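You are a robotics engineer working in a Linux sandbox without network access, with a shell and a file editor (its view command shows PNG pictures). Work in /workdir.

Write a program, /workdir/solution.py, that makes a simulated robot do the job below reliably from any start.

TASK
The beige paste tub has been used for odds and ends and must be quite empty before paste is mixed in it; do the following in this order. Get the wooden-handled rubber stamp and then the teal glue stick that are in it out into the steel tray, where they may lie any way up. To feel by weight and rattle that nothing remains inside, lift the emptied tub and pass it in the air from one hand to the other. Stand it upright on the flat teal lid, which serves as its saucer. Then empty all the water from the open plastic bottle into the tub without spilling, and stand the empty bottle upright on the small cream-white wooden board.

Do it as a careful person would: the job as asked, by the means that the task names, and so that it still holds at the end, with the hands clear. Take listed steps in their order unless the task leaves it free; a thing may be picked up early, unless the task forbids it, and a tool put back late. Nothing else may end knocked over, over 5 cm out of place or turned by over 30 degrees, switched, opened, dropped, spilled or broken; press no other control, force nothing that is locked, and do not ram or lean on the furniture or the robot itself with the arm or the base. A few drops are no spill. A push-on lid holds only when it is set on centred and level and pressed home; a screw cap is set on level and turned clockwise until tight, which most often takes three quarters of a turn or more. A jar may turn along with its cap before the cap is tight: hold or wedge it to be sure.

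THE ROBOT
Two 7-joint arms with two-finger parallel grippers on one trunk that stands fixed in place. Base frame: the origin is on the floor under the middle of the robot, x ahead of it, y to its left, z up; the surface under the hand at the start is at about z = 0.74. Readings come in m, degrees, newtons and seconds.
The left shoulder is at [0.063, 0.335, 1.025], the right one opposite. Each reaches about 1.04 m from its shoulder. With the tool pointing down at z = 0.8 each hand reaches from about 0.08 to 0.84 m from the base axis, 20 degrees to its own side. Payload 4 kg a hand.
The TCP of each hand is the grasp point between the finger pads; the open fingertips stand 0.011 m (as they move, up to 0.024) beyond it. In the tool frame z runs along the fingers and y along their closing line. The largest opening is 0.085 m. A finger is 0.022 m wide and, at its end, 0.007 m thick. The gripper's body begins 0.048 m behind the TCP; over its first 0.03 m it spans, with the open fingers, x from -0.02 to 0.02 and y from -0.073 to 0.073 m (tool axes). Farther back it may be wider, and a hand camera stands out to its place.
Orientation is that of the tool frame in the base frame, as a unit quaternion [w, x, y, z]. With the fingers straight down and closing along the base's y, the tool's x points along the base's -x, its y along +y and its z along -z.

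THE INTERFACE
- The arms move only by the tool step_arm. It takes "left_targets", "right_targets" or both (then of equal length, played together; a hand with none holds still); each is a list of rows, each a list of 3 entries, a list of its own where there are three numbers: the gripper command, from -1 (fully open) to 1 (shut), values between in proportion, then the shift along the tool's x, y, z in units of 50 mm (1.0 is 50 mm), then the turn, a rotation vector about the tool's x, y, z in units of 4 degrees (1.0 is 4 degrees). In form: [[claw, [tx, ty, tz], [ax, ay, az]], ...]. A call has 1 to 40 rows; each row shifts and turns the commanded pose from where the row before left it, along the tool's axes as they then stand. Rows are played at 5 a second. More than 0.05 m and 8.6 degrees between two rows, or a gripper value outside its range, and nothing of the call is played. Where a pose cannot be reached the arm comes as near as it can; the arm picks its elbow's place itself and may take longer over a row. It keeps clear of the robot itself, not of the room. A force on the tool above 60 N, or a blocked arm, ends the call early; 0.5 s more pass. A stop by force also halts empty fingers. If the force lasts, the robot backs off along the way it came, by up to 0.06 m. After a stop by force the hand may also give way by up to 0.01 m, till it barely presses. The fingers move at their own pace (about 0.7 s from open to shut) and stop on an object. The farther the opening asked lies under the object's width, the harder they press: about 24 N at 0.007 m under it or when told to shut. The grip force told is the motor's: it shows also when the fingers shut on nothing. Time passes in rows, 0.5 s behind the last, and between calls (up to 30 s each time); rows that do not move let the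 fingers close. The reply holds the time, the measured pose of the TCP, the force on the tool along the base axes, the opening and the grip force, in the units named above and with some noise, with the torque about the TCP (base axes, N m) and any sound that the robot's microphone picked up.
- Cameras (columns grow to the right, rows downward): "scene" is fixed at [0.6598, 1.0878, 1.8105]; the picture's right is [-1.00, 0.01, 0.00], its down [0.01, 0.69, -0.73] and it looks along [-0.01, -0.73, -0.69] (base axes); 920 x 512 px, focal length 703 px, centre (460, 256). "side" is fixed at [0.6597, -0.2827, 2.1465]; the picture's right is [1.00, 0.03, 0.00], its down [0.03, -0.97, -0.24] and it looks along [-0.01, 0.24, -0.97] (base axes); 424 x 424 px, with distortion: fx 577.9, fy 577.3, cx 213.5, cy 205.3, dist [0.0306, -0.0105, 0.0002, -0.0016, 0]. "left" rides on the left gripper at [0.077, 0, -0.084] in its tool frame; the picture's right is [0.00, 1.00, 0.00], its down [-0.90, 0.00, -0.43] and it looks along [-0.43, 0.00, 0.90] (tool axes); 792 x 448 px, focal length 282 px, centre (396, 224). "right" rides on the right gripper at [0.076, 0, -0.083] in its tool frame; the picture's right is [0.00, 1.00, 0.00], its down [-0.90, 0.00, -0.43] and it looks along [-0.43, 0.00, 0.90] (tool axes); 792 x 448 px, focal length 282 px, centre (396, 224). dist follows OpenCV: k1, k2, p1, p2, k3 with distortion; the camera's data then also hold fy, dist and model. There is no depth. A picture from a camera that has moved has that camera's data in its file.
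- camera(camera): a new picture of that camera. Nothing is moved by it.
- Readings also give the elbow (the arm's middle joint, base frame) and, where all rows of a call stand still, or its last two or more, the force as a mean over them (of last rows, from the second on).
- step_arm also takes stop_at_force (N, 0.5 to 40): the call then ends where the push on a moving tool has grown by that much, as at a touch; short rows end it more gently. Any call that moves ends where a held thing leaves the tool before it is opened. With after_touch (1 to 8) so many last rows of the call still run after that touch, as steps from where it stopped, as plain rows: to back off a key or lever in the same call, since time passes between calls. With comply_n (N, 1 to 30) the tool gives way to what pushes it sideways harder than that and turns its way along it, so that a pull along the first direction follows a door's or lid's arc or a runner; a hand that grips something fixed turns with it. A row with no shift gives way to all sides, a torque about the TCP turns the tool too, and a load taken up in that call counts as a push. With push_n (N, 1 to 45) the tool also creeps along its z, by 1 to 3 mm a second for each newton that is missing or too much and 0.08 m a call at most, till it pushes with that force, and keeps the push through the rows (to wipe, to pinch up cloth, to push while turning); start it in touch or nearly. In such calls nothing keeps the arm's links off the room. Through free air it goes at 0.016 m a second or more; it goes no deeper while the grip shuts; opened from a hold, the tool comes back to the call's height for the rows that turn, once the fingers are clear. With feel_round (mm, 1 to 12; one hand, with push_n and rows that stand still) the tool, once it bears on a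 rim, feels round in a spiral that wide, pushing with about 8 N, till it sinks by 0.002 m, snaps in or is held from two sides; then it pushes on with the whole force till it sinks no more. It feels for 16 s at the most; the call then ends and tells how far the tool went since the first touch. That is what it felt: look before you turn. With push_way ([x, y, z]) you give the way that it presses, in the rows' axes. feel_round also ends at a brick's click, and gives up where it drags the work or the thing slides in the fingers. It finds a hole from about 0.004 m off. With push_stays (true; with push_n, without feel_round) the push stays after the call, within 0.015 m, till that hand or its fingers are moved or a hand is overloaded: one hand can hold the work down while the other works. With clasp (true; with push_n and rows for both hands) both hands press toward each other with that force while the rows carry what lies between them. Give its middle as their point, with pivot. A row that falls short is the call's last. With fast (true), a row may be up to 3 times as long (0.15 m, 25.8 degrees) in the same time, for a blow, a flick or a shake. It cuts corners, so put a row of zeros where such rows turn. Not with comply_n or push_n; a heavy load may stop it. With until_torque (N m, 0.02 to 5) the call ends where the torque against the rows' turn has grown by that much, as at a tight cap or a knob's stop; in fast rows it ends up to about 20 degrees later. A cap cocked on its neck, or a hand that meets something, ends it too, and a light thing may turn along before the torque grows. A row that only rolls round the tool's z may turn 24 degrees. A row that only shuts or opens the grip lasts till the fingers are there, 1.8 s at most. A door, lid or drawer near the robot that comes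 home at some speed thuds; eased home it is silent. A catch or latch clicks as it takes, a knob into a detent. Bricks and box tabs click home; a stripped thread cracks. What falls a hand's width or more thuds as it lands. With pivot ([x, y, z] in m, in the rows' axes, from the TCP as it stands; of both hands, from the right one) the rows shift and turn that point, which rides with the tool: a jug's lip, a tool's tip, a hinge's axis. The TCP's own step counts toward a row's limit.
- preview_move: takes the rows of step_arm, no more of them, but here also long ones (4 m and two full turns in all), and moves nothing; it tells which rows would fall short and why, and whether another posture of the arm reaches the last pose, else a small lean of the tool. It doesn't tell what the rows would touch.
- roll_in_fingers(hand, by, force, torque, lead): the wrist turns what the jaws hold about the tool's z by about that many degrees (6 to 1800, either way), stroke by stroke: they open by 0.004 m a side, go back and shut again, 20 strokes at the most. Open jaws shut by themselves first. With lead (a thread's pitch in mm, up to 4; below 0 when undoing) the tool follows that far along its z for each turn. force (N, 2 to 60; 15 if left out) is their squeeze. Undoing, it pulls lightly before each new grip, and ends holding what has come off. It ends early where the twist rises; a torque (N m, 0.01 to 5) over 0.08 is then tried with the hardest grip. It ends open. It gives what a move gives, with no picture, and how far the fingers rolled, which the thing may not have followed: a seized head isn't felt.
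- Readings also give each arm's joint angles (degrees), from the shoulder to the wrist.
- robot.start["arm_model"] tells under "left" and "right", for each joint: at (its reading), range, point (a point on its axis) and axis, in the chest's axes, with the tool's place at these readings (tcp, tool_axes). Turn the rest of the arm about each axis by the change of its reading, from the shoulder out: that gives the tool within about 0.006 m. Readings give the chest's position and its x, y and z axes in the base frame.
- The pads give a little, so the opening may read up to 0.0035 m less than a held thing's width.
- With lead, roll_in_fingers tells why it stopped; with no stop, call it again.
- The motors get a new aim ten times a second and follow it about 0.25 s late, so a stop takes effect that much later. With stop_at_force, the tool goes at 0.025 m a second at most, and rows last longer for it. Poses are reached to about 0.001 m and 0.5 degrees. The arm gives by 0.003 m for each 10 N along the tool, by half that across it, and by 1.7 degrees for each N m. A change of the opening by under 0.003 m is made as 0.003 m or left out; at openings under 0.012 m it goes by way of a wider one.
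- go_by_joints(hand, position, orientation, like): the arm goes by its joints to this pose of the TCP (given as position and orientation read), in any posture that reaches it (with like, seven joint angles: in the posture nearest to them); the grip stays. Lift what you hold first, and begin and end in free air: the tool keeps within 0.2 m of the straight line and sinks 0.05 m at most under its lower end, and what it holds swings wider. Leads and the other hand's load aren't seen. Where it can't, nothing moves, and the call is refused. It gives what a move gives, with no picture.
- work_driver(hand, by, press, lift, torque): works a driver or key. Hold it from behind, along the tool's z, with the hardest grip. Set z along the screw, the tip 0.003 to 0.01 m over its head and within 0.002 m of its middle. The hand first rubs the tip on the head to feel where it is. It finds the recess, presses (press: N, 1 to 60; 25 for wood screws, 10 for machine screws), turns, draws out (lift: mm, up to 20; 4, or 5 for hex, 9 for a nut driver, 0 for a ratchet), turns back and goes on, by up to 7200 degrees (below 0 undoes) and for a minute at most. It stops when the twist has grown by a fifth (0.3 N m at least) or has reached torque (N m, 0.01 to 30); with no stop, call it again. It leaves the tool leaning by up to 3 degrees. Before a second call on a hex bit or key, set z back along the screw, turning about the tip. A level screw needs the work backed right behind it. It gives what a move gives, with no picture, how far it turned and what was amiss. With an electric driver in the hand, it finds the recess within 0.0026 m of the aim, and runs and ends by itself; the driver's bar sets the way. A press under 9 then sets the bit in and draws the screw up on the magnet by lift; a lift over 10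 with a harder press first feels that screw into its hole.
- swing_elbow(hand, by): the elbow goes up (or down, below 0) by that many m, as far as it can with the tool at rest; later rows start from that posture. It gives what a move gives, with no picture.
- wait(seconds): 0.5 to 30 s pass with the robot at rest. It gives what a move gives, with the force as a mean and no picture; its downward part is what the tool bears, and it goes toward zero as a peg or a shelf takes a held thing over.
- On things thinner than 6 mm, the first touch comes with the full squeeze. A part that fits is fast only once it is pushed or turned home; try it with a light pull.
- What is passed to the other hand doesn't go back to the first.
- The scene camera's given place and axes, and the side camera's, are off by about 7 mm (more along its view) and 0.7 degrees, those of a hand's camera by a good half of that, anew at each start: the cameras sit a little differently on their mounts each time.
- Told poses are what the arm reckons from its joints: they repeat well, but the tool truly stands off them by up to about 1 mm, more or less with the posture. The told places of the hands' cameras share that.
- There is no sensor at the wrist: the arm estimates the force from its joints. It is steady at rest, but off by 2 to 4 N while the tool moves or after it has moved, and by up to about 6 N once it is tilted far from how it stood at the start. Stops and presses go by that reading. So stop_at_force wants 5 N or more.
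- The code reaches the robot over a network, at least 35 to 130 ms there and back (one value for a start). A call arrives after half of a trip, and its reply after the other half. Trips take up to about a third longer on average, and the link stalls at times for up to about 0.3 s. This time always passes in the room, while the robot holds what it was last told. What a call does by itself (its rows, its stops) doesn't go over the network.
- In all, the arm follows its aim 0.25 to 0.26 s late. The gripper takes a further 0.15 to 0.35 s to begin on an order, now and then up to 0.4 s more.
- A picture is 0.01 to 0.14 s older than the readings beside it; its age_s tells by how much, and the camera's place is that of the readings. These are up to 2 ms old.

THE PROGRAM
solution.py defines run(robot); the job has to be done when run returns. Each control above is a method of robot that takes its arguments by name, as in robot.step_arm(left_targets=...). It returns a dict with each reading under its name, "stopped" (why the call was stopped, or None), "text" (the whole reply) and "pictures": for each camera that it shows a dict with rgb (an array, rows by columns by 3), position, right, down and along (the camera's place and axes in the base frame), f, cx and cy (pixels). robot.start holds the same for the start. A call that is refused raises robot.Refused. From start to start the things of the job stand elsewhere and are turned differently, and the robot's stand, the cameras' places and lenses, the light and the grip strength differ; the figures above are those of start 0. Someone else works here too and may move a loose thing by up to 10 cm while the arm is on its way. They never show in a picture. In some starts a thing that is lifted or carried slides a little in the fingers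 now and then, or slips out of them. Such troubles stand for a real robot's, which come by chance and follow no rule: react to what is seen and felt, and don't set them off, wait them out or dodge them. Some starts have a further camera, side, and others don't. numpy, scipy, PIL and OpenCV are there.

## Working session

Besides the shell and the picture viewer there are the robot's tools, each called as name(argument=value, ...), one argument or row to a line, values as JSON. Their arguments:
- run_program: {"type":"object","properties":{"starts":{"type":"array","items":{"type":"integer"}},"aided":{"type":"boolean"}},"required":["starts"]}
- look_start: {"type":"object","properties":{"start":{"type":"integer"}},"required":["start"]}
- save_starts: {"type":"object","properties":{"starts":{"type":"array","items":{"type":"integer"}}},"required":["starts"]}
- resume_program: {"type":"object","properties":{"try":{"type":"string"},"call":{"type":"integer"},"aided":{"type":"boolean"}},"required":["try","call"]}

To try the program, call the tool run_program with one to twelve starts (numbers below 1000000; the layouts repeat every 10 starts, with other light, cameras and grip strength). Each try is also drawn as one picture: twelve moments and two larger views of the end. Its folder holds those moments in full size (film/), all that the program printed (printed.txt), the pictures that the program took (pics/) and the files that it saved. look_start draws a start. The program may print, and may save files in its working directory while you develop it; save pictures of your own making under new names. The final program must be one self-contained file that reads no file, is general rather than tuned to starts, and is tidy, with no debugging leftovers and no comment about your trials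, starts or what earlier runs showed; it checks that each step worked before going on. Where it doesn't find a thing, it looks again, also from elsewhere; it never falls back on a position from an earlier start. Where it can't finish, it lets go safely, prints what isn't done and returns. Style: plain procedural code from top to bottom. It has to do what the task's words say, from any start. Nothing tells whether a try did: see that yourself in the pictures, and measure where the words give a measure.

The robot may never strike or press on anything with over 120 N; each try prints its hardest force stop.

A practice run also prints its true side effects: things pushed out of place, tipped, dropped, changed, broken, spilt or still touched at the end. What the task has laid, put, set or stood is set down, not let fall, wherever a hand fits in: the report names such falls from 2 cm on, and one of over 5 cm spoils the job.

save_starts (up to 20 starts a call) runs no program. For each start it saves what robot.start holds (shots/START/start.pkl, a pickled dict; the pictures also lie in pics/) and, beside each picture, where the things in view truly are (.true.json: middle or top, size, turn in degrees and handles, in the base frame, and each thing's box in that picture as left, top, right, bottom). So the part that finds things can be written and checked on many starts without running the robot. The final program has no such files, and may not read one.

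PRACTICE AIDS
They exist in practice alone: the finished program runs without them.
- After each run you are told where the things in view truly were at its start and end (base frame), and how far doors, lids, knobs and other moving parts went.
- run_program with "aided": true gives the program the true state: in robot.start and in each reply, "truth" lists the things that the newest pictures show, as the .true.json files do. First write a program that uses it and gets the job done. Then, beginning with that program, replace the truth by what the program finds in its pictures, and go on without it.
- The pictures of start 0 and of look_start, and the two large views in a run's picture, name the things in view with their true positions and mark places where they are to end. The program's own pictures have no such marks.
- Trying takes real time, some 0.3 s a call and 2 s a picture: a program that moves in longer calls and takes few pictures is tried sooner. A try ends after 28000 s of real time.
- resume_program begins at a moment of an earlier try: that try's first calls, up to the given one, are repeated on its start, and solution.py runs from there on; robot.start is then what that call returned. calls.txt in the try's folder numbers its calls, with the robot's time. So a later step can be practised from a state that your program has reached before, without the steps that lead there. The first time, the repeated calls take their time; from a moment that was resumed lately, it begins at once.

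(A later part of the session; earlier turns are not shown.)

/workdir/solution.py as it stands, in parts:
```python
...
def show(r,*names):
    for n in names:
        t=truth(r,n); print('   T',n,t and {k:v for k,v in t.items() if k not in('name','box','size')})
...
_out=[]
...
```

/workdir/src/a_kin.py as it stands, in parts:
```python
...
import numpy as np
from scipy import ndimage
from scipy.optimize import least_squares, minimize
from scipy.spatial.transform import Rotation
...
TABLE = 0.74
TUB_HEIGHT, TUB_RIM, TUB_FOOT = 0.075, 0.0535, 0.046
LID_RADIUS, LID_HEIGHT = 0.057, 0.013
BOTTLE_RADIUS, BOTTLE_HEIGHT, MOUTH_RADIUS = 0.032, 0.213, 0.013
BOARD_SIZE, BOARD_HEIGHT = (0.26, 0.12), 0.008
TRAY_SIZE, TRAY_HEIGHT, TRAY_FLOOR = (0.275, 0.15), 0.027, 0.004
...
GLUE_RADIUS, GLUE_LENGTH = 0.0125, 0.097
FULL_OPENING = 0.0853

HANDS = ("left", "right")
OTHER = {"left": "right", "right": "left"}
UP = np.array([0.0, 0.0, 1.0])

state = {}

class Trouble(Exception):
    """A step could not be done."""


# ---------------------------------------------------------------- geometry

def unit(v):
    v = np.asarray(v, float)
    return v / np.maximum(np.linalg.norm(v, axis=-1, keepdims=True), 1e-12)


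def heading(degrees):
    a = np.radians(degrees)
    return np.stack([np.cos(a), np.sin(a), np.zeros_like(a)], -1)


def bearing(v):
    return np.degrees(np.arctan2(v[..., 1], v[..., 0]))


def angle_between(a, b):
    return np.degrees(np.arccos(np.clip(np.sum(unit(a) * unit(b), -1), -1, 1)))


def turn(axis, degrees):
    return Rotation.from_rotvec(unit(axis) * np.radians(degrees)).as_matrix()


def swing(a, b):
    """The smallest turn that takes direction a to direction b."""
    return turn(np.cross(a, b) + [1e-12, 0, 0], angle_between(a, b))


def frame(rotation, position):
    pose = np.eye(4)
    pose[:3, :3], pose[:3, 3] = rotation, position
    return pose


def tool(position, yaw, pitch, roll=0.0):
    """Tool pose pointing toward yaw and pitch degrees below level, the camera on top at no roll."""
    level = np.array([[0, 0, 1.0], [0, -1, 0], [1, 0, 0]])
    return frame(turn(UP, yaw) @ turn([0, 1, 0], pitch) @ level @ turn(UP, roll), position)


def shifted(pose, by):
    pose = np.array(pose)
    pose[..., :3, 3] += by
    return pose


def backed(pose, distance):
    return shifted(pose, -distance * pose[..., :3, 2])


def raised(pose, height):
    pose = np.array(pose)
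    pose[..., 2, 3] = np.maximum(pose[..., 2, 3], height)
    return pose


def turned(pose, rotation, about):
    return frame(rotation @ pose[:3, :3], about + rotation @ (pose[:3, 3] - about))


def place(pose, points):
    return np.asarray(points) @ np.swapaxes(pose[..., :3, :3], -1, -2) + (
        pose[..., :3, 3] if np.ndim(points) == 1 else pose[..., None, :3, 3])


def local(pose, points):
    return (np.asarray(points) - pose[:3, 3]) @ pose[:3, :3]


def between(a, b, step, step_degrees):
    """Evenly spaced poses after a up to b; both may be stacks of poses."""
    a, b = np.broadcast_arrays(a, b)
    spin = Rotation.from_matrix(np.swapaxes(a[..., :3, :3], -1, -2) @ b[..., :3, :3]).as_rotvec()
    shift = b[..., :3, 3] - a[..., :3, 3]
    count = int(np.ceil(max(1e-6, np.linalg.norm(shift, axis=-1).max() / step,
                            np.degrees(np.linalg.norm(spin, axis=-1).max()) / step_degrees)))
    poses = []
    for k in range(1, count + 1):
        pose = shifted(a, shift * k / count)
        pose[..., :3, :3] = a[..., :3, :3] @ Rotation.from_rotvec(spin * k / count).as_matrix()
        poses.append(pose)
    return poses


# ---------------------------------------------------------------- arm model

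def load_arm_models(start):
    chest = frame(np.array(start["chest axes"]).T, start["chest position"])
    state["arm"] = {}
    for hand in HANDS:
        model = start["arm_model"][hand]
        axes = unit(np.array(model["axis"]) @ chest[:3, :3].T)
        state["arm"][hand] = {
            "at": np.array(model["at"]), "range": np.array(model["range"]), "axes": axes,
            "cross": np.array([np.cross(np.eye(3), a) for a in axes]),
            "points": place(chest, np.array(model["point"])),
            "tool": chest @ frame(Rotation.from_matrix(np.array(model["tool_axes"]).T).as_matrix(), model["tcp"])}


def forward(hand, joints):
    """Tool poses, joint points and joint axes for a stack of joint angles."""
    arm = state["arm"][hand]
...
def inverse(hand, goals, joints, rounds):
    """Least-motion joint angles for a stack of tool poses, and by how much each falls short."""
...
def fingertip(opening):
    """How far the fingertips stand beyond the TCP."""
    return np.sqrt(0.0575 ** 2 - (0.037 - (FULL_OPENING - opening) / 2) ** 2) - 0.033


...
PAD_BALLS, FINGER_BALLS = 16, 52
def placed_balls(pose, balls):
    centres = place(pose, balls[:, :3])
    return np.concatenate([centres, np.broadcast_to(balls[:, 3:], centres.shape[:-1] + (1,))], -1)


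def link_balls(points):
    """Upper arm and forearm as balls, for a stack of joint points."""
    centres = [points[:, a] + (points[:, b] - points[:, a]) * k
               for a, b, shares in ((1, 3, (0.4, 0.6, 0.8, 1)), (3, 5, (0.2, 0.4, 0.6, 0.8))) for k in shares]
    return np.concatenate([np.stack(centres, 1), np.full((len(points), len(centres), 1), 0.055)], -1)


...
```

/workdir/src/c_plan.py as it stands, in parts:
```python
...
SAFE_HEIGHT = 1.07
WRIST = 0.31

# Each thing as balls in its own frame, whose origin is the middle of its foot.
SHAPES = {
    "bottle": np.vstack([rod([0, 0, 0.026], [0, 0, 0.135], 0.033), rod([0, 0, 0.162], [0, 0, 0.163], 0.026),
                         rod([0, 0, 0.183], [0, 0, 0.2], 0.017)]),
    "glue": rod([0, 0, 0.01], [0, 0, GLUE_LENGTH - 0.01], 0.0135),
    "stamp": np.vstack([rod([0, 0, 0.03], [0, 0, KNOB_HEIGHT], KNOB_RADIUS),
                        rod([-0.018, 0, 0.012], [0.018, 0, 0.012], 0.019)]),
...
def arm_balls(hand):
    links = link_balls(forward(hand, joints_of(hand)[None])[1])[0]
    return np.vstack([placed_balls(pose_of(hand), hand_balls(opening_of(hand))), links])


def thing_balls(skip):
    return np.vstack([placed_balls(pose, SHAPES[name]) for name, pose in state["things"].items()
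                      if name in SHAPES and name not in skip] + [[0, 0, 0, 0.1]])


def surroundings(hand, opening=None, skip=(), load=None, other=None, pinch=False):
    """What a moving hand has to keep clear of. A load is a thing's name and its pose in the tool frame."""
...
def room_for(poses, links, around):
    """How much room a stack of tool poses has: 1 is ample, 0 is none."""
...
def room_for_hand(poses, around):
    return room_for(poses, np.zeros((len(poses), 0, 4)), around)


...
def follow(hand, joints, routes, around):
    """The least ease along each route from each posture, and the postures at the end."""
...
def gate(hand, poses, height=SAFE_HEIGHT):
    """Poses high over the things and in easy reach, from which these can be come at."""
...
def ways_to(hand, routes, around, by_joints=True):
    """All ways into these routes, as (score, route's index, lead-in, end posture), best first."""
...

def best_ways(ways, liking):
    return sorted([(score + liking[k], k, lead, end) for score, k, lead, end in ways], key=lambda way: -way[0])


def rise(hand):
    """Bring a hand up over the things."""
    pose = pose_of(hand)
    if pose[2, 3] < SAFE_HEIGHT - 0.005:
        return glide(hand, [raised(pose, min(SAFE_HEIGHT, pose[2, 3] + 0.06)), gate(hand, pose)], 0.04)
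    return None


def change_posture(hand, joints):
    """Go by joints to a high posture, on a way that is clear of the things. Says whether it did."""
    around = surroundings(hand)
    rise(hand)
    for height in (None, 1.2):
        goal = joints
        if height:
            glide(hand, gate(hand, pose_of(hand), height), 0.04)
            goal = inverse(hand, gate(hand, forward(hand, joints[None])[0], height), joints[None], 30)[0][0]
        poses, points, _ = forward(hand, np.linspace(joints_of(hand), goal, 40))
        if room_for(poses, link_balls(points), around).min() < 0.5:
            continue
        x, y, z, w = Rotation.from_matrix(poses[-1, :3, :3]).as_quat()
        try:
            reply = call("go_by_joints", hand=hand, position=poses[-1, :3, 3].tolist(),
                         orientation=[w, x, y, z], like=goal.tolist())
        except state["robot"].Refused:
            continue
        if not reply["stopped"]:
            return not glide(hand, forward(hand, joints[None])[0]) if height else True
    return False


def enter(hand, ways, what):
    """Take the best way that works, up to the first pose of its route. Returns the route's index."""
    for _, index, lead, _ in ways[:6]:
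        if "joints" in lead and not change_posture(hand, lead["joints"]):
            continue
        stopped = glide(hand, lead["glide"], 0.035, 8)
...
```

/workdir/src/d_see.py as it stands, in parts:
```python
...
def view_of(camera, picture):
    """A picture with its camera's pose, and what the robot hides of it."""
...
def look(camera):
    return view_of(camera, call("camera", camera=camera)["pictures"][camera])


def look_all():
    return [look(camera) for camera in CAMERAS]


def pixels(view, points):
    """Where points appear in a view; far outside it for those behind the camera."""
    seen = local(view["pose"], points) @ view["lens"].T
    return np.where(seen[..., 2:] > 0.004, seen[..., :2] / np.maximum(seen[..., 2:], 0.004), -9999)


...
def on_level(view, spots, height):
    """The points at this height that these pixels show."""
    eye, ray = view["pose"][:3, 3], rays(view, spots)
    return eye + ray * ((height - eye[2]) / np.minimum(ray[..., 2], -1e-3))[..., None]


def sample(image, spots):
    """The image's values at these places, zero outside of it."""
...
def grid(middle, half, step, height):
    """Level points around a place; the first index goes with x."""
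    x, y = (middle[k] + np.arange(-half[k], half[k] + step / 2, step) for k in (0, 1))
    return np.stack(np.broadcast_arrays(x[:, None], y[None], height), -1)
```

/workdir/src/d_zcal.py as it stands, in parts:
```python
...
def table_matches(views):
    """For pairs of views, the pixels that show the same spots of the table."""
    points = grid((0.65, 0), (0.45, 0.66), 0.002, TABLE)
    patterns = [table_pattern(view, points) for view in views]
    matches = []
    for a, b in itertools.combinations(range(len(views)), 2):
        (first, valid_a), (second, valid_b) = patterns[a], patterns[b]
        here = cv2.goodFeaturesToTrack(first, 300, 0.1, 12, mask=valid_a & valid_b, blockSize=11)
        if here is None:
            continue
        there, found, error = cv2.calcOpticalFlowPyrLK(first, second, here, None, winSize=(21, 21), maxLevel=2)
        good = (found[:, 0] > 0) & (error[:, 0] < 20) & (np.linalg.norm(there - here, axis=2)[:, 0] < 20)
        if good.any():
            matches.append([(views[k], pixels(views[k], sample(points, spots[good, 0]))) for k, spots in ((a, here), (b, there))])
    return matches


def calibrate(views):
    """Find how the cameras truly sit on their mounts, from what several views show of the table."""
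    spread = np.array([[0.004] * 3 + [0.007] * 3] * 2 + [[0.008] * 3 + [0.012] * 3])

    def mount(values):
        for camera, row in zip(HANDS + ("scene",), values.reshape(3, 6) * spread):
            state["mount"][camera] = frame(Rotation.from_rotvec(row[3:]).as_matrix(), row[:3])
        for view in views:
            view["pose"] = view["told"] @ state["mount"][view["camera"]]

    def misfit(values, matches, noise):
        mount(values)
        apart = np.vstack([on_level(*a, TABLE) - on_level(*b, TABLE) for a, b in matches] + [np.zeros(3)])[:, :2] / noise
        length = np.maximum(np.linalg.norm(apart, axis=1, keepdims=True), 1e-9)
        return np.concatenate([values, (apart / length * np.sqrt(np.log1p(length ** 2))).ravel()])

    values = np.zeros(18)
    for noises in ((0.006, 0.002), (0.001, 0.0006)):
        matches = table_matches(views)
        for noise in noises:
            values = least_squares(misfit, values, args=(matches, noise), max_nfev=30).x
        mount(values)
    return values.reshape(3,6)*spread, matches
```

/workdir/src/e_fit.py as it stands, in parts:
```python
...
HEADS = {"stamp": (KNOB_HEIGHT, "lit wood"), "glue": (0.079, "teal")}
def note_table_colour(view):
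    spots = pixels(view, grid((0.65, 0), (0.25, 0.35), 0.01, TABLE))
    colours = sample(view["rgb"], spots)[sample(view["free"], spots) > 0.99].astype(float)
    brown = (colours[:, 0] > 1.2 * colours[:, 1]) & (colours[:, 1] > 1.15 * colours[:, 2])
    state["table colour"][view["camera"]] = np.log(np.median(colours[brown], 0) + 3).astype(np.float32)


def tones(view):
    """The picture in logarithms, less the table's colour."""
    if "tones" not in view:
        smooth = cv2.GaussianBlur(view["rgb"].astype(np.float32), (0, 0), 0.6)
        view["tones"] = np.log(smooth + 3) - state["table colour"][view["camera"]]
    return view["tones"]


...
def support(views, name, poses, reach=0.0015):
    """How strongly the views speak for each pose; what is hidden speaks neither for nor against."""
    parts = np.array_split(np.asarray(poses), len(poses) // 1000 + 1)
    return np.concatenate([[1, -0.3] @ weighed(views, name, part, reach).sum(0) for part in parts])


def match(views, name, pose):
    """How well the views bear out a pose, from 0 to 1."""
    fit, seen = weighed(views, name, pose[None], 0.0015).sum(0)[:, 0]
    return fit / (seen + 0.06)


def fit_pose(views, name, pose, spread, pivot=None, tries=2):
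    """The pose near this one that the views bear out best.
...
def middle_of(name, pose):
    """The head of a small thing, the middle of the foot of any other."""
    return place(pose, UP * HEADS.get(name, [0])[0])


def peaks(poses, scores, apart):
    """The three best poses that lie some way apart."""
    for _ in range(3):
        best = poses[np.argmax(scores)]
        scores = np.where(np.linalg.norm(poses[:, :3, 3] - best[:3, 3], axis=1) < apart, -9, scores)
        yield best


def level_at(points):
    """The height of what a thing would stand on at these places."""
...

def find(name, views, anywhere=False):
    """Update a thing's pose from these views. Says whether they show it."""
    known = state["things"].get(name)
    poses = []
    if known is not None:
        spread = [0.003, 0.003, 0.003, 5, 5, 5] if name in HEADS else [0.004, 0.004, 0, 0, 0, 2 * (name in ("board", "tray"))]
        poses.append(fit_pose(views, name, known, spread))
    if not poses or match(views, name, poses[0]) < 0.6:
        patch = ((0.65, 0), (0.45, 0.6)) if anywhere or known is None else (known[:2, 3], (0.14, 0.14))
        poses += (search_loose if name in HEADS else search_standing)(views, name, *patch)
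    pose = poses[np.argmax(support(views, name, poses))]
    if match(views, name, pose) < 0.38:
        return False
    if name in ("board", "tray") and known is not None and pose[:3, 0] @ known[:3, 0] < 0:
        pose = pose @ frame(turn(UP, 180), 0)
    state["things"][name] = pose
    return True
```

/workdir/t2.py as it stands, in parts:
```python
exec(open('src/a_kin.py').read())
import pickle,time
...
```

```bash
cd /workdir && cp -r src src_old && python3 - <<'E'
import re
p='src/a_kin.py'; s=open(p).read()
s=s.replace('''class Trouble(Exception):
    """A step could not be done."""
''','''class Trouble(Exception):
    """A step could not be done."""


class NoWay(Trouble):
    """A hand finds no way to where it should go."""
''')
s=s.replace('''FULL_OPENING = 0.0853
''','''FULL_OPENING = 0.0853

# The openings that the fingers may read while they hold each thing.
WIDTHS = {"stamp": (0.012, 0.038), "glue": (0.018, 0.03), "tub": (0.0025, 0.013), "bottle": (0.05, 0.07)}
''')
s=s.replace('''def turned(pose, rotation, about):
    return frame(rotation @ pose[:3, :3], about + rotation @ (pose[:3, 3] - about))


''','')
s=s.replace('''    return poses


# ---------------------------------------------------------------- arm model''','''    return poses


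def through(pose, route, step, step_degrees):
    """Evenly spaced poses on straight lines from a pose through those of a route."""
    poses = [pose]
    for goal in np.reshape(route, (-1, 4, 4)):
        poses += between(poses[-1], goal, step, step_degrees)
    return np.array(poses[1:])


def apart(a, b):
    return np.linalg.norm(a[..., :3, 3] - b[..., :3, 3], axis=-1)


def tilt_of(pose):
    return angle_between(pose[:3, 2], UP)


# ---------------------------------------------------------------- arm model''')
s=s.replace("from scipy import ndimage\n","").replace("least_squares, minimize","least_squares")
open(p,'w').write(s)

p='src/e_fit.py'; s=open(p).read()
s=s.replace('''def peaks(poses, scores, apart):''','''def peaks(poses, scores, distance):''')
s=s.replace("np.where(np.linalg.norm(poses[:, :3, 3] - best[:3, 3], axis=1) < apart, -9, scores)","np.where(apart(poses, best) < distance, -9, scores)")
s=s[:s.index('def find(name')].rstrip()+'\n'
open(p,'w').write(s)

p='src/d_zcal.py'; s=open(p).read()
s=s.replace("    return values.reshape(3,6)*spread, matches\n","")
s=s.replace('zip(HANDS + ("scene",), values','zip(CAMERAS, values')
s=s.replace("        apart = np.vstack([on_level(*a, TABLE) - on_level(*b, TABLE) for a, b in matches] + [np.zeros(3)])[:, :2] / noise\n        length = np.maximum(np.linalg.norm(apart, axis=1, keepdims=True), 1e-9)\n        return np.concatenate([values, (apart / length * np.sqrt(np.log1p(length ** 2))).ravel()])",
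"        off = np.vstack([on_level(*a, TABLE) - on_level(*b, TABLE) for a, b in matches] + [np.zeros(3)])[:, :2] / noise\n        length = np.maximum(np.linalg.norm(off, axis=1, keepdims=True), 1e-9)\n        return np.concatenate([values, (off / length * np.sqrt(np.log1p(length ** 2))).ravel()])")
s=s.replace("            matches.append([(views[k], pixels(views[k], sample(points, spots[good, 0]))) for k, spots in ((a, here), (b, there))])",
"            matches.append([(views[k], pixels(views[k], sample(points, spots[good, 0])))\n                            for k, spots in ((a, here), (b, there))])")
open(p,'w').write(s)

p='src/c_plan.py'; s=open(p).read()
a=s.index('def best_ways')
s=s[:a]+'''def best_ways(ways, liking):
    return sorted([(score + liking[k], k, lead, end) for score, k, lead, end in ways], key=lambda way: -way[0])


def rise(hand):
    """Bring a hand up over the things."""
    pose = pose_of(hand)
    if pose[2, 3] < SAFE_HEIGHT - 0.005:
        glide(hand, [raised(pose, min(SAFE_HEIGHT, pose[2, 3] + 0.06)), gate(hand, pose)], 0.035)


def change_posture(hand, joints):
    """Go by joints to a high posture, on a way that is clear of the things. Says whether it did."""
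    rise(hand)
    around = surroundings(hand)
    for height in (None, 1.2):
        goal = joints
        if height:
            glide(hand, gate(hand, pose_of(hand), height), 0.035)
            goal = inverse(hand, gate(hand, forward(hand, joints[None])[0], height), joints[None], 30)[0][0]
        poses, points, _ = forward(hand, np.linspace(joints_of(hand), goal, 40))
        if room_for(poses, link_balls(points), around).min() < 0.5:
            continue
        x, y, z, w = Rotation.from_matrix(poses[-1, :3, :3]).as_quat()
        try:
            reply = call("go_by_joints", hand=hand, position=poses[-1, :3, 3].tolist(),
                         orientation=[w, x, y, z], like=goal.tolist())
        except NoWay:
            continue
        if reply["stopped"]:
            raise Trouble(f"the {hand} hand was stopped: {reply['stopped']}")
        if height:
            go(hand, forward(hand, joints[None])[0])
        return True
    return False


def enter(hand, ways, what):
    """Take the best way that works, up to the first pose of its route. Returns the route's index."""
    moved = False
    for _, index, lead, _ in ways[:12]:
        if "joints" in lead:
            moved = True
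            if not change_posture(hand, lead["joints"]):
                continue
        elif moved and len(lead["glide"]) == 1:
            continue
        go(hand, lead["glide"][-2 if moved else 0:], *PACES.get(load_of(hand), (0.035, 8)))
        return index
    raise NoWay(f"the {hand} hand finds no way to {what}")


def approach(hand, routes, liking, around, what):
    by_joints = load_of(hand) != "bottle" or state["poured"]
    return enter(hand, best_ways(ways_to(hand, routes, around, by_joints), liking), what)


def withdraw(hand):
    """Back an empty hand away from whatever is near it."""
    pose, around = pose_of(hand), surroundings(hand)
    routes = [[shifted(pose, 0.01 * UP * first), shifted(backed(pose, back), 0.01 * UP * then)]
              for back, first, then in ((0.08, 0, 0), (0.08, 2, 2), (0, 0, 8))]
    room = [room_for_hand(through(pose, route, 0.005, 5), around).mean() for route in routes]
    glide(hand, routes[np.argmax(room)], 0.015)


def park(hand):
    """Bring an empty hand out of the way, high on its own side."""
    side = 1 if hand == "left" else -1
    routes = [[tool([0.4, 0.45 * side, 1.12], yaw * side, pitch)] for yaw in (-90, -60, -30) for pitch in (60, 40)]
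    if apart(pose_of(hand), routes[0][0]) > 0.01:
        approach(hand, routes, np.zeros(len(routes)), surroundings(hand), "its place of rest")
'''
s=s.replace('''WRIST = 0.31
''','''WRIST = 0.31

# How far a row goes, in m and degrees, while a thing is carried.
PACES = {"bottle": (0.02, 4), "tub": (0.025, 6)}
''')
open(p,'w').write(s)
E
cat > src/b_move.py <<'E'


# ---------------------------------------------------------------- talking to the robot

def call(control, **arguments):
    """Use a control, and keep track of the readings and of what the hands hold."""
    try:
        reply = getattr(state["robot"], control)(**arguments)
    except state["robot"].Refused as refusal:
        raise NoWay(f"{control} was refused: {refusal}") from None
    if "left_position" in reply:
        state["now"] = reply
        for hand, (name, grip) in list(state["held"].items()):
            if opening_of(hand) < WIDTHS[name][0]:
                del state["held"][hand]
                raise Trouble(f"the {name} has slipped out of the {hand} hand")
            state["things"][name] = pose_of(hand) @ grip
    return reply


def pose_of(hand):
    w, x, y, z = state["now"][hand + "_orientation"]
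    return frame(Rotation.from_quat([x, y, z, w]).as_matrix(), state["now"][hand + "_position"])


def joints_of(hand):
    return np.array(state["now"][hand + "_joint angles"])


def opening_of(hand):
    return state["now"][hand + "_gripper_width"]


def load_of(hand):
    return state["held"].get(hand, [None])[0]


def holder_of(name):
    return next((hand for hand in HANDS if load_of(hand) == name), None)


def claw(hand):
    return float(np.clip(1 - 2 * state["asked"][hand] / FULL_OPENING, -1, 1))


def set_opening(hand, opening):
    state["asked"][hand] = opening
    call("step_arm", **{hand + "_targets": [[claw(hand), [0, 0, 0], [0, 0, 0]]]})


def rows_through(hand, poses):
    rows, last = [], pose_of(hand)
    for pose in poses:
        spin = Rotation.from_matrix(last[:3, :3].T @ pose[:3, :3]).as_rotvec(degrees=True)
        rows.append([claw(hand), (local(last, pose[:3, 3]) / 0.05).tolist(), (spin / 4).tolist()])
        last = pose
    return rows


def glide(hand, route, step=0.03, step_degrees=6.0, **options):
    """Go along straight lines through the poses of a route. Returns why the hand stopped early, or None."""
    poses = through(pose_of(hand), route, step, step_degrees)
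    rows = rows_through(hand, poses)
    for first in range(0, len(rows), 40):
        stopped = call("step_arm", **{hand + "_targets": rows[first:first + 40]}, **options)["stopped"]
        if stopped:
            return stopped
        if apart(pose_of(hand), poses[:first + 40][-1]) > 0.012:
            return "it fell short"
    return None


def go(hand, route, step=0.03, step_degrees=6.0):
    stopped = glide(hand, route, step, step_degrees)
    if stopped:
        raise Trouble(f"the {hand} hand was stopped: {stopped}")


def touch_down(hand, expected):
    """Let a hand down gently till it bears on something, about at this pose. An early touch is tried twice."""
    likely = expected[2, 3]
    for _ in range(5):
        if not glide(hand, shifted(expected, -0.015 * UP), 0.002, 1, stop_at_force=5):
            break
        height = pose_of(hand)[2, 3]
        if height < likely + 0.005 and (likely == expected[2, 3] or height > likely - 0.002):
            return
        likely = max(height, expected[2, 3])
        go(hand, shifted(pose_of(hand), 0.004 * UP))
    raise Trouble(f"the {hand} hand feels nothing under it")
E
cat > src/f_find.py <<'E'


# ---------------------------------------------------------------- keeping track of the things

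THINGS = ("lid", "tray", "board", "tub", "bottle", "glue", "stamp")
EYE = np.array([0.077, 0, -0.084])
GAZE = unit([-0.225, 0, 0.974])

# How far a thing is likely to shift in the fingers, in m and degrees along and about the tool's axes.
SLIDES = {"tub": np.array([0.005, 0.002, 0.005, 4, 8, 4]), "bottle": np.array([0.008, 0.002, 0.006, 1, 8, 1])}


def where(name):
    if name in state["lost"]:
        raise Trouble(f"the {name} is not to be seen")
    return state["things"][name]


def lies_in(name, vessel):
    """Whether a small thing is in the tub or in the tray."""
    if holder_of(name) or name not in state["things"]:
        return False
    x, y, z = local(state["things"][vessel], place(state["things"][name], 0.04 * UP))
    if vessel == "tub":
        return np.hypot(x, y) < TUB_RIM and 0 < z < TUB_HEIGHT + 0.02
    return abs(x) < TRAY_SIZE[0] / 2 and abs(y) < TRAY_SIZE[1] / 2 and z < 0.06


def find(name, views, anywhere=False):
    """Update a thing's pose from these views. Says whether they show it."""
    things, oblong = state["things"], name in ("board", "tray")
    known = things.get(name, things.get("tub") if name in HEADS else None)
    poses = []
    if known is not None:
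        if name in SLIDES:
            known = frame(np.eye(3), [*known[:2, 3], level_at(known[:3, 3])])
        spread = [0.003, 0.003, 0.003, 5, 5, 5] if name in HEADS else [0.004, 0.004, 0, 0, 0, 2 * oblong]
        poses.append(fit_pose(views, name, known, spread))
    if not poses or match(views, name, poses[0]) < 0.6:
        patch = ((0.65, 0), (0.45, 0.6)) if anywhere or known is None else (known[:2, 3], (0.14, 0.14))
        poses += (search_loose if name in HEADS else search_standing)(views, name, *patch)
    pose = poses[np.argmax(support(views, name, poses) + 0.02 * (np.arange(len(poses)) == 0))]
    if match(views, name, pose) < 0.38:
        return False
    if oblong and known is not None and pose[:3, 0] @ known[:3, 0] < 0:
        pose = pose @ frame(turn(UP, 180), 0)
    if name in HEADS and tilt_of(pose) < 40:
        pose = backed(frame(swing(pose[:3, 2], UP) @ pose[:3, :3], middle_of(name, pose)), HEADS[name][0])
    if name in ("tub", "tray") and known is not None:
        for inside in [small for small in HEADS if lies_in(small, name)]:
            things[inside] = pose @ np.linalg.inv(known) @ things[inside] if oblong else (
                shifted(things[inside], pose[:3, 3] - known[:3, 3]))
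    things[name] = pose
    state["lost"].discard(name)
    return True


def spot(*names):
    """Find things afresh from where the hands are."""
    views = look_all()
    for name in names:
        if not find(name, views):
            raise Trouble(f"the {name} is not to be seen where it was")
    return views


def check_hold(hand, views):
    """See how the tub or the bottle truly sits in the fingers."""
    name = load_of(hand)
    believed = state["things"][name]
    poses = [believed] + [fit_pose(views, name, believed, SLIDES[name] * wide, pose_of(hand)) for wide in (0.5, 1.8)]
    scores = support(views, name, poses)
    pose = poses[np.argmax(scores + np.abs(scores) * [0.15, 0.1, 0])]
    if match(views, name, pose) < 0.3:
        raise Trouble(f"the {name} is not to be seen in the {hand} hand")
    state["held"][hand] = name, np.linalg.inv(pose_of(hand)) @ pose
    state["things"][name] = pose


def in_sight(eyes, points, balls):
    """For each eye, the share of the points that none of the balls hides."""
    ray, to = points - eyes[:, None], balls[:, :3] - eyes[:, None]
    along = np.clip(ray @ np.swapaxes(to, 1, 2) / (ray ** 2).sum(-1, keepdims=True), 0, 1)
    off = np.linalg.norm(to[:, None] - along[..., None] * ray[:, :, None], axis=-1)
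    return (off > balls[:, 3]).all(-1).mean(-1)


def swept(hand, route):
    """An arm and its load, as balls, all along a route."""
    around, joints, balls = surroundings(hand), joints_of(hand)[None], [arm_balls(hand)]
    for pose in through(pose_of(hand), route, 0.04, 20):
        joints = inverse(hand, pose[None], joints, 10)[0]
        balls += [placed_balls(pose, np.vstack([around["hand"][FINGER_BALLS:], around["load"]])),
                  link_balls(forward(hand, joints)[1])[0]]
    return np.vstack(balls)


def watch(hand, points, route=None, side=None, skip=()):
    """Give an empty hand's camera a clear view of these points, best along the line given as side.

    It keeps off the route that the other hand is going to take."""
    poses = np.array([tool(0, yaw, pitch) for yaw in range(-180, 180, 15) for pitch in (10, 25, 45, 65)])
    poses = np.concatenate([shifted(poses, points.mean(0) - place(poses, EYE + GAZE * far)) for far in (0.32, 0.4)])
    eyes = place(poses, EYE)
    liking = 1.5 * in_sight(eyes, points, np.vstack([arm_balls(OTHER[hand]), thing_balls(skip)]))
    liking -= 2 * np.linalg.norm(eyes - points.mean(0), axis=1)
    if side is not None:
        liking += 0.6 * np.abs(unit(eyes - points.mean(0)) @ side)
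    around = surroundings(hand, other=None if route is None else swept(OTHER[hand], route))
    approach(hand, poses[:, None], liking, around, "a view")


def look_for(names, views):
    """Find these things, and look from other places for those that do not show."""
    missing = [name for name in names if not find(name, views)]
    free = [hand for hand in HANDS if not load_of(hand)]
    places = [state["things"][name][:3, 3] for name in missing if name in state["things"]]
    for k, middle in enumerate(places + [[x, y, TABLE] for x in (0.75, 0.45) for y in (-0.25, 0.2)]):
        hand = min(free, key=lambda hand: middle[1] * (hand == "right") - middle[1] * (hand == "left"), default=None)
        if not missing or not hand:
            break
        try:
            watch(hand, middle + [0, 0, 0.03] + 0.03 * SPHERE, side=UP, skip=missing)
        except NoWay:
            continue
        views = views + [look(hand)]
        park(hand)
        missing = [name for name in missing if not find(name, views, anywhere=k >= len(places) - 1)]
    state["lost"].update(missing)


def bareness(views, points):
    """How little there is to see on a level surface at these points, as minus the contrast."""
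    cross = np.array([[1, 0, 0], [-1, 0, 0], [0, 1, 0], [0, -1, 0]]) * 0.002
    contrast, seen = 0, 0.01
    for view in views:
        spots = pixels(view, points[..., None, :] + cross)
        free = sample(view["free"], spots).min(-1)
        contrast, seen = contrast + free * np.ptp(sample(tones(view), spots)[..., 1], axis=-1), seen + free
    return -contrast / seen


def survey():
    """Look the table over, true up the cameras, find the things and note the tray's bare spots."""
    views = [view_of(camera, state["now"]["pictures"][camera]) for camera in CAMERAS]
    for view in views:
        note_table_colour(view)
    state["asked"] = {hand: 0.0 for hand in HANDS}
    for x, z, yaw, pitch in ((0.42, 1.1, 90, 90), (0.51, 1.09, 10, 50)):
        for hand, side in zip(HANDS, (1, -1)):
            go(hand, tool([x, 0.21 * side, z], -yaw * side, pitch), 0.04, 8)
        views += [look(hand) for hand in HANDS]
    calibrate(views)
    look_for(THINGS, views)
    spots = grid((0, 0), (0.09, 0.02), 0.01, TRAY_FLOOR).reshape(-1, 3)
    patch = np.concatenate([radius * heading(np.arange(0, 360, 10)) for radius in np.arange(0, 0.037, 0.004)])
    bare = bareness(views, place(where("tray"), spots)[:, None] + patch)
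    state["tray spots"] = spots, 6 * bare.mean(1) + np.percentile(bare, 3, axis=1) - 3 * np.abs(spots[:, 1])
E
cat > src/g_job.py <<'E'


# ---------------------------------------------------------------- taking and setting down

def close_in(hand, names, routes_to, arrive):
    """Bring a hand near a thing and look again, anew if it has been moved. Returns the route on from there."""
    for _ in range(4):
        before = middle_of(names[-1], where(names[-1]))
        index = arrive(routes_to())
        spot(*names)
        if np.linalg.norm(middle_of(names[-1], where(names[-1])) - before) < 0.015:
            return routes_to()[index]
    raise Trouble(f"the {names[-1]} does not stay where it is seen")


def take(hand, name, route):
    """Follow a route to a thing, shut the fingers on it and check what they feel."""
    opening = state["asked"][hand]
    go(hand, route, 0.012)
    set_opening(hand, 0)
    if not WIDTHS[name][0] < opening_of(hand) < WIDTHS[name][1]:
        set_opening(hand, opening)
        raise Trouble(f"the {hand} hand has missed the {name}")
    state["came from"].setdefault(name, where(name)[:3, 3])
    state["held"][hand] = name, np.linalg.inv(route[-1]) @ where(name)


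def lift(hand, height):
    start = pose_of(hand)
    go(hand, shifted(start, 0.01 * UP), 0.003)
    go(hand, shifted(start, height * UP), 0.012)


def release(hand):
    del state["held"][hand]
    set_opening(hand, min(FULL_OPENING, opening_of(hand) + 0.025))
    withdraw(hand)


def resting(hand, foot, spin=0):
    """The tool pose at which a hand's load rests on this spot: upright, unless it is small and lies."""
    name, grip = state["held"][hand]
    thing = state["things"][name]
    lying = name in HEADS and tilt_of(thing) > 45
    rotation = turn(UP, spin) @ swing(thing[:3, 2], thing[:3, 2] * [1, 1, 0] if lying else UP) @ thing[:3, :3]
    return frame(rotation, foot + lying * (0.015 * UP - 0.04 * rotation[:, 2])) @ np.linalg.inv(grip)


def routes_down(hand, feet):
    """Routes that end with the load just over one of these spots, turned this way and that."""
    goals = np.array([resting(hand, foot, spin) for foot in feet for spin in SPINS])
    return np.stack([shifted(goals, 0.08 * UP), shifted(goals, 0.015 * UP)], 1)


def set_down(hand, base, spots, liking):
    """Set a hand's load on the best of some spots, given in the frame of the thing that is to bear it."""
    name, other = load_of(hand), OTHER[hand]
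    for _ in range(4):
        park(other)
        feet = place(where(base), spots)
        best = approach(hand, routes_down(hand, feet), np.repeat(liking, len(SPINS)),
                        surroundings(hand), f"the {base}") // len(SPINS)
        if name in SLIDES:
            points = np.vstack([feet[best] + 0.04 * SPHERE * [1, 1, 0], place(where(name), SHAPES[name][:, :3])])
            watch(other, points, resting(hand, feet[best]), pose_of(hand)[:3, 1], [name])
        views = spot(base)
        foot = place(where(base), spots[best])
        if np.linalg.norm(foot - feet[best]) < 0.02:
            break
    else:
        raise Trouble(f"the {base} does not stay where it is seen")
    if name in SLIDES:
        check_hold(hand, views)
        go(hand, shifted(resting(hand, foot), 0.02 * UP), 0.012, 3)
        check_hold(hand, spot(base))
        foot = place(where(base), spots[best])
    go(hand, shifted(resting(hand, foot), (0.014 if name in SLIDES else 0.025) * UP), 0.012, 3)
    touch_down(hand, resting(hand, foot))
    if name in SLIDES:
        check_hold(hand, look_all())
        if tilt_of(where(name)) > 7 or np.linalg.norm(where(name)[:3, 3] - foot) > 0.012:
            lift(hand, 0.03)
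            raise Trouble(f"the {name} does not stand true on the {base}")
    release(hand)


# ---------------------------------------------------------------- emptying the tub

SPINS = range(-180, 180, 15)

# For the small things: how far behind the head the TCP stays, and the opening to come with.
GRIPS = {"stamp": (0.006, 0.046), "glue": (0.016, 0.04)}


def steady_tub(hand):
    """Rest a hand's open fingers on the rim, at both sides, so that the tub stays down."""
    def routes_to():
        rim = place(where("tub"), TUB_HEIGHT * UP)
        forks = [shifted(backed(tool(rim, yaw, 20), 0.011), 0.0105 * UP - 0.018 * heading(yaw)) for yaw in yaws]
        return [[shifted(fork, 0.07 * UP), shifted(fork, 0.012 * UP)] for fork in forks]

    turns = np.array([0, -10, 10, -20, 20] * 2)
    yaws = bearing(middle_of("stamp", where("stamp")) - middle_of("glue", where("glue"))) + turns + np.repeat([90, -90], 5)
    set_opening(hand, FULL_OPENING)
    route = close_in(hand, ["tub"], routes_to, lambda routes: approach(
        hand, routes, -0.02 * np.abs(turns), surroundings(hand), "the tub's rim"))
    go(hand, route, 0.015)
    expected = shifted(route[-1], -0.012 * UP)
    touch_down(hand, expected)
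    if apart(pose_of(hand), expected) > 0.008:
        raise Trouble(f"the {hand} hand has missed the tub's rim")


def pick_small(hand, name):
    """Take the stamp or the glue stick by its head, however it lies, and lift it."""
    back, opening = GRIPS[name]
    turns = np.array([tool(0, yaw, pitch, roll) for yaw in range(-180, 180, 10)
                      for pitch in (90, 80, 70, 60) for roll in (0, 180)])

    def routes_to():
        head = middle_of(name, where(name))
        grips = raised(backed(shifted(turns, head), back if tilt_of(where(name)) < 40 else 0), level_at(head) + 0.028)
        return np.stack([shifted(grips, 0.12 * UP), grips], 1)

    def arrive(routes):
        askew = np.abs(turns[:, :3, 1] @ where(name)[:3, 2])
        return approach(hand, routes, -0.3 * turns[:, 2, 2] - 3 * askew, surroundings(hand, skip=[name]), f"the {name}")

    set_opening(hand, opening)
    take(hand, name, close_in(hand, ["tub", name] if lies_in(name, "tub") else [name], routes_to, arrive))
    lift(hand, 0.12)


def put_in_tray(name, hands):
    hand = holder_of(name) or hands[0]
    if not load_of(hand):
        where(name)
        if lies_in(name, "tray"):
            return
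        if all(lies_in(small, "tub") for small in HEADS):
            park(hand)
            steady_tub(OTHER[hand])
            pick_small(hand, name)
            withdraw(OTHER[hand])
        else:
            park(OTHER[hand])
            pick_small(hand, name)
    spots, liking = state["tray spots"]
    for small in HEADS:
        if lies_in(small, "tray"):
            gap = np.linalg.norm((place(where("tray"), spots) - middle_of(small, where(small)))[:, :2], axis=1)
            liking = liking - 40 * np.maximum(0.065 - gap, 0)
    best = np.argsort(-liking)[:8]
    set_down(hand, "tray", spots[best], liking[best])
    spot(name)
    if not lies_in(name, "tray"):
        raise Trouble(f"the {name} has not stayed in the tray")


# ---------------------------------------------------------------- passing the tub

def pinches(leans):
    """Tool poses, in the tub's frame, that pinch its wall from above, leaning along the rim."""
    poses = []
    for angle, lean, side in itertools.product(SPINS, np.radians(leans), (1, -1)):
        out = heading(angle)
        wall, along = unit(out * (TUB_RIM - TUB_FOOT) + UP * TUB_HEIGHT), np.cross(UP, out)
        y, z = side * np.cross(along, wall), -wall * np.cos(lean) - along * np.sin(lean)
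        poses.append(frame(np.column_stack([np.cross(y, z), y, z]), out * TUB_RIM + UP * TUB_HEIGHT))
    return backed(np.array(poses), fingertip(0) - 0.022)


def pick_tub(hand):
    def routes_to():
        grips = where("tub") @ pinches([-30, 30])
        return np.stack([shifted(grips, 0.1 * UP), backed(grips, 0.04), grips], 1)

    park(OTHER[hand])
    set_opening(hand, 0.03)
    take(hand, "tub", close_in(hand, ["tub"], routes_to, lambda routes: approach(
        hand, routes, np.zeros(len(routes)), surroundings(hand, pinch=True), "the tub")))
    lift(hand, 0.06)


def pass_tub(hands):
    giver = holder_of("tub") or hands[0]
    taker = OTHER[giver]
    if not load_of(giver):
        pick_tub(giver)
    park(taker)
    offers = np.array([resting(giver, np.array([x, 0, z]), spin) for x, z in PASSING for spin in SPINS])
    liking = offers[:, 1, 2] * (1 if giver == "right" else -1) - 0.2 * np.repeat(range(len(PASSING)), len(SPINS))
    approach(giver, offers[:, None], liking, surroundings(giver), "the other hand")
    check_hold(giver, look_all())
    set_opening(taker, 0.03)
    grips = pinches([-40, -30, -20, 20, 30, 40])
    routes = np.stack([backed(where("tub") @ grips, 0.08), where("tub") @ grips], 1)
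    best = approach(taker, routes, np.zeros(len(routes)), surroundings(taker, pinch=True), "the tub")
    check_hold(giver, look_all())
    grip = where("tub") @ grips[best]
    take(taker, "tub", [backed(grip, 0.05), grip])
    release(giver)
    state["taker"] = taker
    check_hold(taker, look_all())


PASSING = ((0.55, 0.87), (0.45, 0.87), (0.52, 0.98))


def stand_tub(hands):
    hand = holder_of("tub") or state["taker"]
    if not load_of(hand):
        pick_tub(hand)
    set_down(hand, "lid", np.array([[0, 0, LID_HEIGHT]]), [0])
    spot("tub")
    if not tub_on_lid():
        raise Trouble("the tub does not stand in the middle of the lid")


def tub_on_lid():
    return not holder_of("tub") and apart(where("tub"), shifted(where("lid"), LID_HEIGHT * UP)) < 0.011


# ---------------------------------------------------------------- pouring

BOTTLE_GRIP = 0.1
POURS = list(itertools.product(range(-180, 180, 15), (10, 20), (1, -1)))
BOARD_SPOTS = np.array([[x, 0, BOARD_HEIGHT] for x in (0, -0.03, 0.03, -0.055, 0.055, -0.08, 0.08)])
BOARD_LIKING = -150 * BOARD_SPOTS[:, 0] ** 2


def lip_height(tilt, lead):
    """How high over the rim the bottle's lip must be for its body to clear the tub and the table."""
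    sin, cos = np.sin(np.radians(tilt)), np.cos(np.radians(tilt))
    down = np.linspace(0, BOTTLE_HEIGHT, 72)
    out = np.interp(down, [0, 0.023, 0.073], [MOUTH_RADIUS, 0.017, BOTTLE_RADIUS]) - MOUTH_RADIUS
    back, drop = down * sin - out * cos + lead, down * cos + out * sin
    return max(0.016, drop[back < TUB_RIM + 0.012].max() + 0.012, drop.max() - 0.05)


def pour_route(grip, pour, tilts):
    """Tool poses that hold the bottle at these tilts, its lip low over the middle of the tub.

    A pour is the heading and the slope of the axis that the bottle rolls about, and the sense of the roll."""
    yaw, slope, sense = pour
    upright = swing(grip[:3, 2], UP)
    upright = turn(UP, yaw - bearing(upright[:, 2])) @ upright
    axis, steep = tool(0, yaw, slope)[:3, 2], np.sin(np.radians(slope)) ** 2
    poses = []
    for tilt in tilts:
        roll = np.degrees(np.arccos((np.cos(np.radians(tilt)) - steep) / (1 - steep)))
        rotation = turn(axis, sense * roll) @ upright
        along, lead = rotation @ grip[:3, 2], np.interp(tilt, [95, 125], [0.014, 0.004])
        lip = place(where("tub"), TUB_HEIGHT * UP) - lead * unit(along * [1, 1, 0]) + lip_height(tilt, lead) * UP
        mouth = lip - MOUTH_RADIUS * unit(along * along[2] - UP)
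        poses.append(frame(rotation, mouth - rotation @ place(grip, BOTTLE_HEIGHT * UP)))
    return np.array(poses)


def pour_routes(grip):
    return np.array([pour_route(grip, pour, [15, 35, 55, 70, 85, 100, 115, 135]) for pour in POURS])


def bottle_routes():
    routes = []
    for yaw in SPINS:
        grip = tool(place(where("bottle"), BOTTLE_GRIP * UP), yaw, 20)
        routes.append([shifted(grip, 0.03 * UP - 0.1 * heading(yaw)), shifted(grip, -0.05 * heading(yaw)), grip])
    return np.array(routes)


def bottle_ways(hand, routes):
    """Ways to the bottle, scored also by how well the hand can go on to pour and to the board."""
    grip = np.linalg.inv(tool(BOTTLE_GRIP * UP, 0, 20))
    around = surroundings(hand, 2 * BOTTLE_RADIUS, load=("bottle", grip))
    over_board = np.array([[tool(foot + (BOTTLE_GRIP + height) * UP, yaw, 20) for height in (0.08, 0.015)]
                           for foot in place(where("board"), BOARD_SPOTS) for yaw in SPINS])
    onward = [(over_board, np.repeat(BOARD_LIKING, len(SPINS)))]
    if not state["poured"]:
        onward.append((pour_routes(grip), np.zeros(len(POURS))))
    ways = []
    for score, index, lead, end in ways_to(hand, routes, surroundings(hand, FULL_OPENING, ["bottle"]))[:16]:
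        lifted = shifted(routes[index, -1], 0.1 * UP)
        for later, liking in onward:
            whole = np.concatenate([np.tile(lifted, (len(later), 1, 1, 1)), later], 1)
            margin = follow(hand, np.tile(end, (len(whole), 1)), whole, around)[0]
            score += np.where(margin > 0, margin + liking, -3).max()
        ways.append((score, index, lead, end))
    return sorted(ways, key=lambda way: -way[0])


def pick_bottle():
    """Take the bottle with the hand that can best do the rest, and lift it. Returns that hand."""
    for hand in HANDS:
        park(hand)
    hand = max(HANDS, key=lambda hand: max([-9] + [way[0] for way in bottle_ways(hand, bottle_routes())]))
    set_opening(hand, FULL_OPENING)
    take(hand, "bottle", close_in(hand, ["bottle"], bottle_routes, lambda routes: enter(
        hand, bottle_ways(hand, routes), "the bottle")))
    lift(hand, 0.08)
    return hand


def pour_out(hands):
    hand = holder_of("bottle") or pick_bottle()
    other = OTHER[hand]
    for _ in range(4):
        park(other)
        before = where("tub")
        routes = pour_routes(state["held"][hand][1])
        best = approach(hand, routes, np.zeros(len(routes)), surroundings(hand), "the tub")
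        points = place(routes[best, 2:] @ state["held"][hand][1], [[0, 0, 0.07], [0, 0, 0.2]]).reshape(-1, 3)
        watch(other, np.vstack([points, place(before, SHAPES["tub"][3::4, :3])]), routes[best],
              unit(heading(POURS[best][0]) + 0.8 * UP), ["bottle", "tub"])
        views = spot("lid", "tub")
        if apart(where("tub"), before) < 0.02:
            break
    else:
        raise Trouble("the tub does not stay where it is seen")
    if not tub_on_lid():
        raise Trouble("the tub does not stand on the lid")
    for tilts in (range(15, 51, 5), range(50, 76), range(75, 101), range(100, 136, 2)):
        check_hold(hand, views)
        go(hand, pour_route(state["held"][hand][1], POURS[best], tilts), 0.012, 5.5)
        views = look_all()
    check_hold(hand, views)
    go(hand, pour_route(state["held"][hand][1], POURS[best], [135]), 0.005, 2)
    call("wait", seconds=5)
    if tilt_of(where("bottle")) < 125:
        raise Trouble("the bottle has not been tipped far enough")
    state["poured"] = True
    go(hand, pour_route(state["held"][hand][1], POURS[best], range(130, 10, -5)), 0.03, 6)


def stand_bottle(hands):
    hand = holder_of("bottle")
    if hand or not bottle_on_board():
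        set_down(hand or pick_bottle(), "board", BOARD_SPOTS, BOARD_LIKING)
        spot("bottle")
    if not bottle_on_board():
        raise Trouble("the bottle does not stand on the board")


def bottle_on_board():
    offset = np.abs(local(where("board"), where("bottle")[:3, 3]))
    return not holder_of("bottle") and (offset[:2] < np.array(BOARD_SIZE) / 2 - BOTTLE_RADIUS).all()


# ---------------------------------------------------------------- the job

def regroup():
    """After a mishap: take the empty hands out of the way and find the things again."""
    for hand in HANDS:
        if not load_of(hand):
            if opening_of(hand) < 0.02:
                set_opening(hand, 0.025)
            if pose_of(hand)[2, 3] < SAFE_HEIGHT:
                withdraw(hand)
    for hand in HANDS:
        if not load_of(hand):
            park(hand)
    look_for([name for name in THINGS if not holder_of(name)], look_all())


def insist(step):
    """Try a step till it works, with the hands' parts swapped where one finds no way. Says whether it did."""
    hands = HANDS[::-1]
    for attempt in range(6):
        try:
            if attempt:
                regroup()
            step(hands)
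            return True
        except Trouble as trouble:
            print(f"Trying again, as {trouble}.")
            if isinstance(trouble, NoWay):
                hands = hands[::-1]
    return False


def let_go(hand):
    """Set a load back where it was taken from, or else straight down."""
    foot = state["came from"][load_of(hand)]
    try:
        approach(hand, routes_down(hand, [foot]), np.zeros(len(SPINS)), surroundings(hand), "put its load back")
    except NoWay:
        foot = np.array([*state["things"][load_of(hand)][:2, 3], TABLE])
    touch_down(hand, resting(hand, foot))
    release(hand)


def run(robot):
    state.clear()
    state.update({"robot": robot, "now": robot.start, "things": {}, "held": {}, "lost": set(), "came from": {},
                  "poured": False, "table colour": {}, "mount": {camera: np.eye(4) for camera in CAMERAS}})
    load_arm_models(robot.start)
    steps = [("find the things", lambda hands: survey()),
             ("get the stamp into the tray", lambda hands: put_in_tray("stamp", hands)),
             ("get the glue stick into the tray", lambda hands: put_in_tray("glue", hands)),
             ("pass the tub from hand to hand", pass_tub),
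             ("stand the tub on its lid", stand_tub),
             ("pour the water into the tub", pour_out),
             ("stand the bottle on the board", stand_bottle)]
    while steps and insist(steps[0][1]):
        print("Done:", steps.pop(0)[0])
    for hand in HANDS:
        try:
            if load_of(hand):
                let_go(hand)
            park(hand)
        except Trouble as trouble:
            print(f"In clearing the {hand} hand, {trouble}.")
    if steps:
        print("Not done:", "; ".join(what for what, _ in steps))
E
cat > src/log.py <<'E'


import pickle, time, sys, traceback
np.set_printoptions(precision=4, suppress=True, linewidth=200)
LOG=[]; _out=[]; _print=print
def note(*a):
    if not _out: _out.append(open('out.txt','w'))
    _out[0].write(f"[{len(LOG)} t{state['now']['t']:.0f} c{time.process_time():.0f}] "+' '.join(map(str,a))+'\n'); _out[0].flush()
def print(*a,**k):
    note(*a)
    if not str(a[0]).startswith('Done'): _print(len(LOG),*[str(x)[:150] for x in a])
class Rec:
    def __init__(s,r): s.r=r; s.start=r.start; s.Refused=r.Refused
    def __getattr__(s,control):
        def f(**arguments):
            if 'HOOK' in globals(): HOOK(s.r,control,arguments)
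            r=getattr(s.r,control)(**arguments)
            now=r if 'left_position' in r else state['now']
            LOG.append({'control':control,'args':{k:(len(v) if k.endswith('targets') else v) for k,v in arguments.items()},'stopped':r.get('stopped'),'truth':r.get('truth'),
               'now':{k:v for k,v in now.items() if k not in('pictures','truth','arm_model')},'pictures':r.get('pictures') if control=='camera' else None,
               'things':{k:np.array(v) for k,v in state['things'].items()},'held':dict(state['held']),'stack':[x.name for x in traceback.extract_stack()][-9:-2]})
            if r.get('stopped') and 'as much as was asked' not in r['stopped']: print('STOPPED',r['stopped'])
            for l in r.get('text','').split('\n'):
                if 'sound' in l.lower() or 'heard' in l.lower(): note('SOUND',l[:150])
            return r
        return f
NAMES={'tub':'paste tub','lid':'tub lid','bottle':'water bottle','board':'primed board','tray':'steel tray','glue':'glue stick','stamp':'rubber stamp'}
def _err(name):
    p=state['things'].get(name)
    if p is None: return ''
    s=f"{middle_of(name,p).round(3).tolist()} {tilt_of(p):.0f}d"
    for e in LOG[:-4:-1]:
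        for t in e['truth'] or []:
            if t['name']==NAMES[name] and 'centre' in t and name!='tray':
                d=middle_of(name,p)-t['handles'][0] if name=='stamp' else place(p,UP*t['size'][2]/2)-t['centre']
                return s+f" ERR {(d*1000).round().astype(int).tolist()} true tilt {t.get('tilt')}"
    return s
_find=find
def find(name,views,anywhere=False):
    ok=_find(name,views,anywhere); note('  find',name,ok,_err(name),f"q{match(views,name,state['things'][name]):.2f}" if name in state['things'] else ''); return ok
_hold=check_hold
def check_hold(hand,views):
    name=load_of(hand); a=state['things'][name]; qa=match(views,name,a)
    try: _hold(hand,views)
    finally:
        b=state['things'][name]; c=UP*(0.1 if name=='bottle' else 0.04)
        note('  hold',name,_err(name),f"q{qa:.2f}->{match(views,name,b):.2f} by {np.linalg.norm(place(a,c)-place(b,c))*1000:.0f}mm {angle_between(a[:3,2],b[:3,2]):.0f}d")
_enter=enter
def enter(hand,ways,what):
    try: k=_enter(hand,ways,what)
    except Trouble: note('  enter FAILED',hand,what,len(ways)); raise
    w=[w for w in ways if w[1]==k][0]; p=pose_of(hand)
    note('  enter',hand,what,f"n{len(ways)} k{k} s{w[0]:.2f}",'J' if 'joints' in w[2] else len(w[2]['glide']),p[:3,3].round(2).tolist(),f"y{bearing(p[:3,2]):.0f} p{90-angle_between(p[:3,2],-UP):.0f} dq{np.abs(joints_of(hand)-w[3]).max():.0f}"); return k
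_touch=touch_down
def touch_down(hand,expected):
    n=len(LOG)
    try: _touch(hand,expected)
    finally: note('  touch',hand,f"{(pose_of(hand)[2,3]-expected[2,3])*1000:.1f}mm calls {len(LOG)-n}")
_take=take
def take(hand,name,route):
    try: _take(hand,name,route)
    finally: note('  take',hand,name,opening_of(hand),state['now'][hand+'_wrist_force'])
_run=run
def run(robot):
    try: _run(Rec(robot))
    except Exception: _print(traceback.format_exc()[-900:])
    finally: pickle.dump({'start':robot.start,'log':LOG,'calib':state.get('mount'),'colour':state.get('table colour')},open('log.pkl','wb'))
E
cat > mk.sh <<'E'
#!/bin/bash
# mk.sh [dev [hook.py]]
cd /workdir; cat src/[a-g]_*.py > solution.py
if [ "$1" = dev ]; then cat src/log.py $2 >> solution.py; fi
python3 -c "import ast;ast.parse(open('/workdir/solution.py').read())" && wc -l solution.py
E
chmod +x mk.sh; ./mk.sh dev; python3 -m pyflakes solution.py 2>&1 | head
```

```text
1570 solution.py
python3.13: No module named pyflakes
```

```bash
cd /workdir && python3 - <<'E'
p='src/g_job.py'; s=open(p).read()
s=s.replace('''    state["taker"] = taker
    check_hold(taker, look_all())


PASSING = ((0.55, 0.87), (0.45, 0.87), (0.52, 0.98))
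''','''    state["taker"] = taker
''')
s=s.replace('''# ---------------------------------------------------------------- passing the tub

''','''# ---------------------------------------------------------------- passing the tub

# Places midway between the shoulders, as x and z, at which the tub may be offered.
PASSING = ((0.55, 0.87), (0.45, 0.87), (0.52, 0.98))


''')
open(p,'w').write(s)
E
./mk.sh dev
```

```text
1570 solution.py
```

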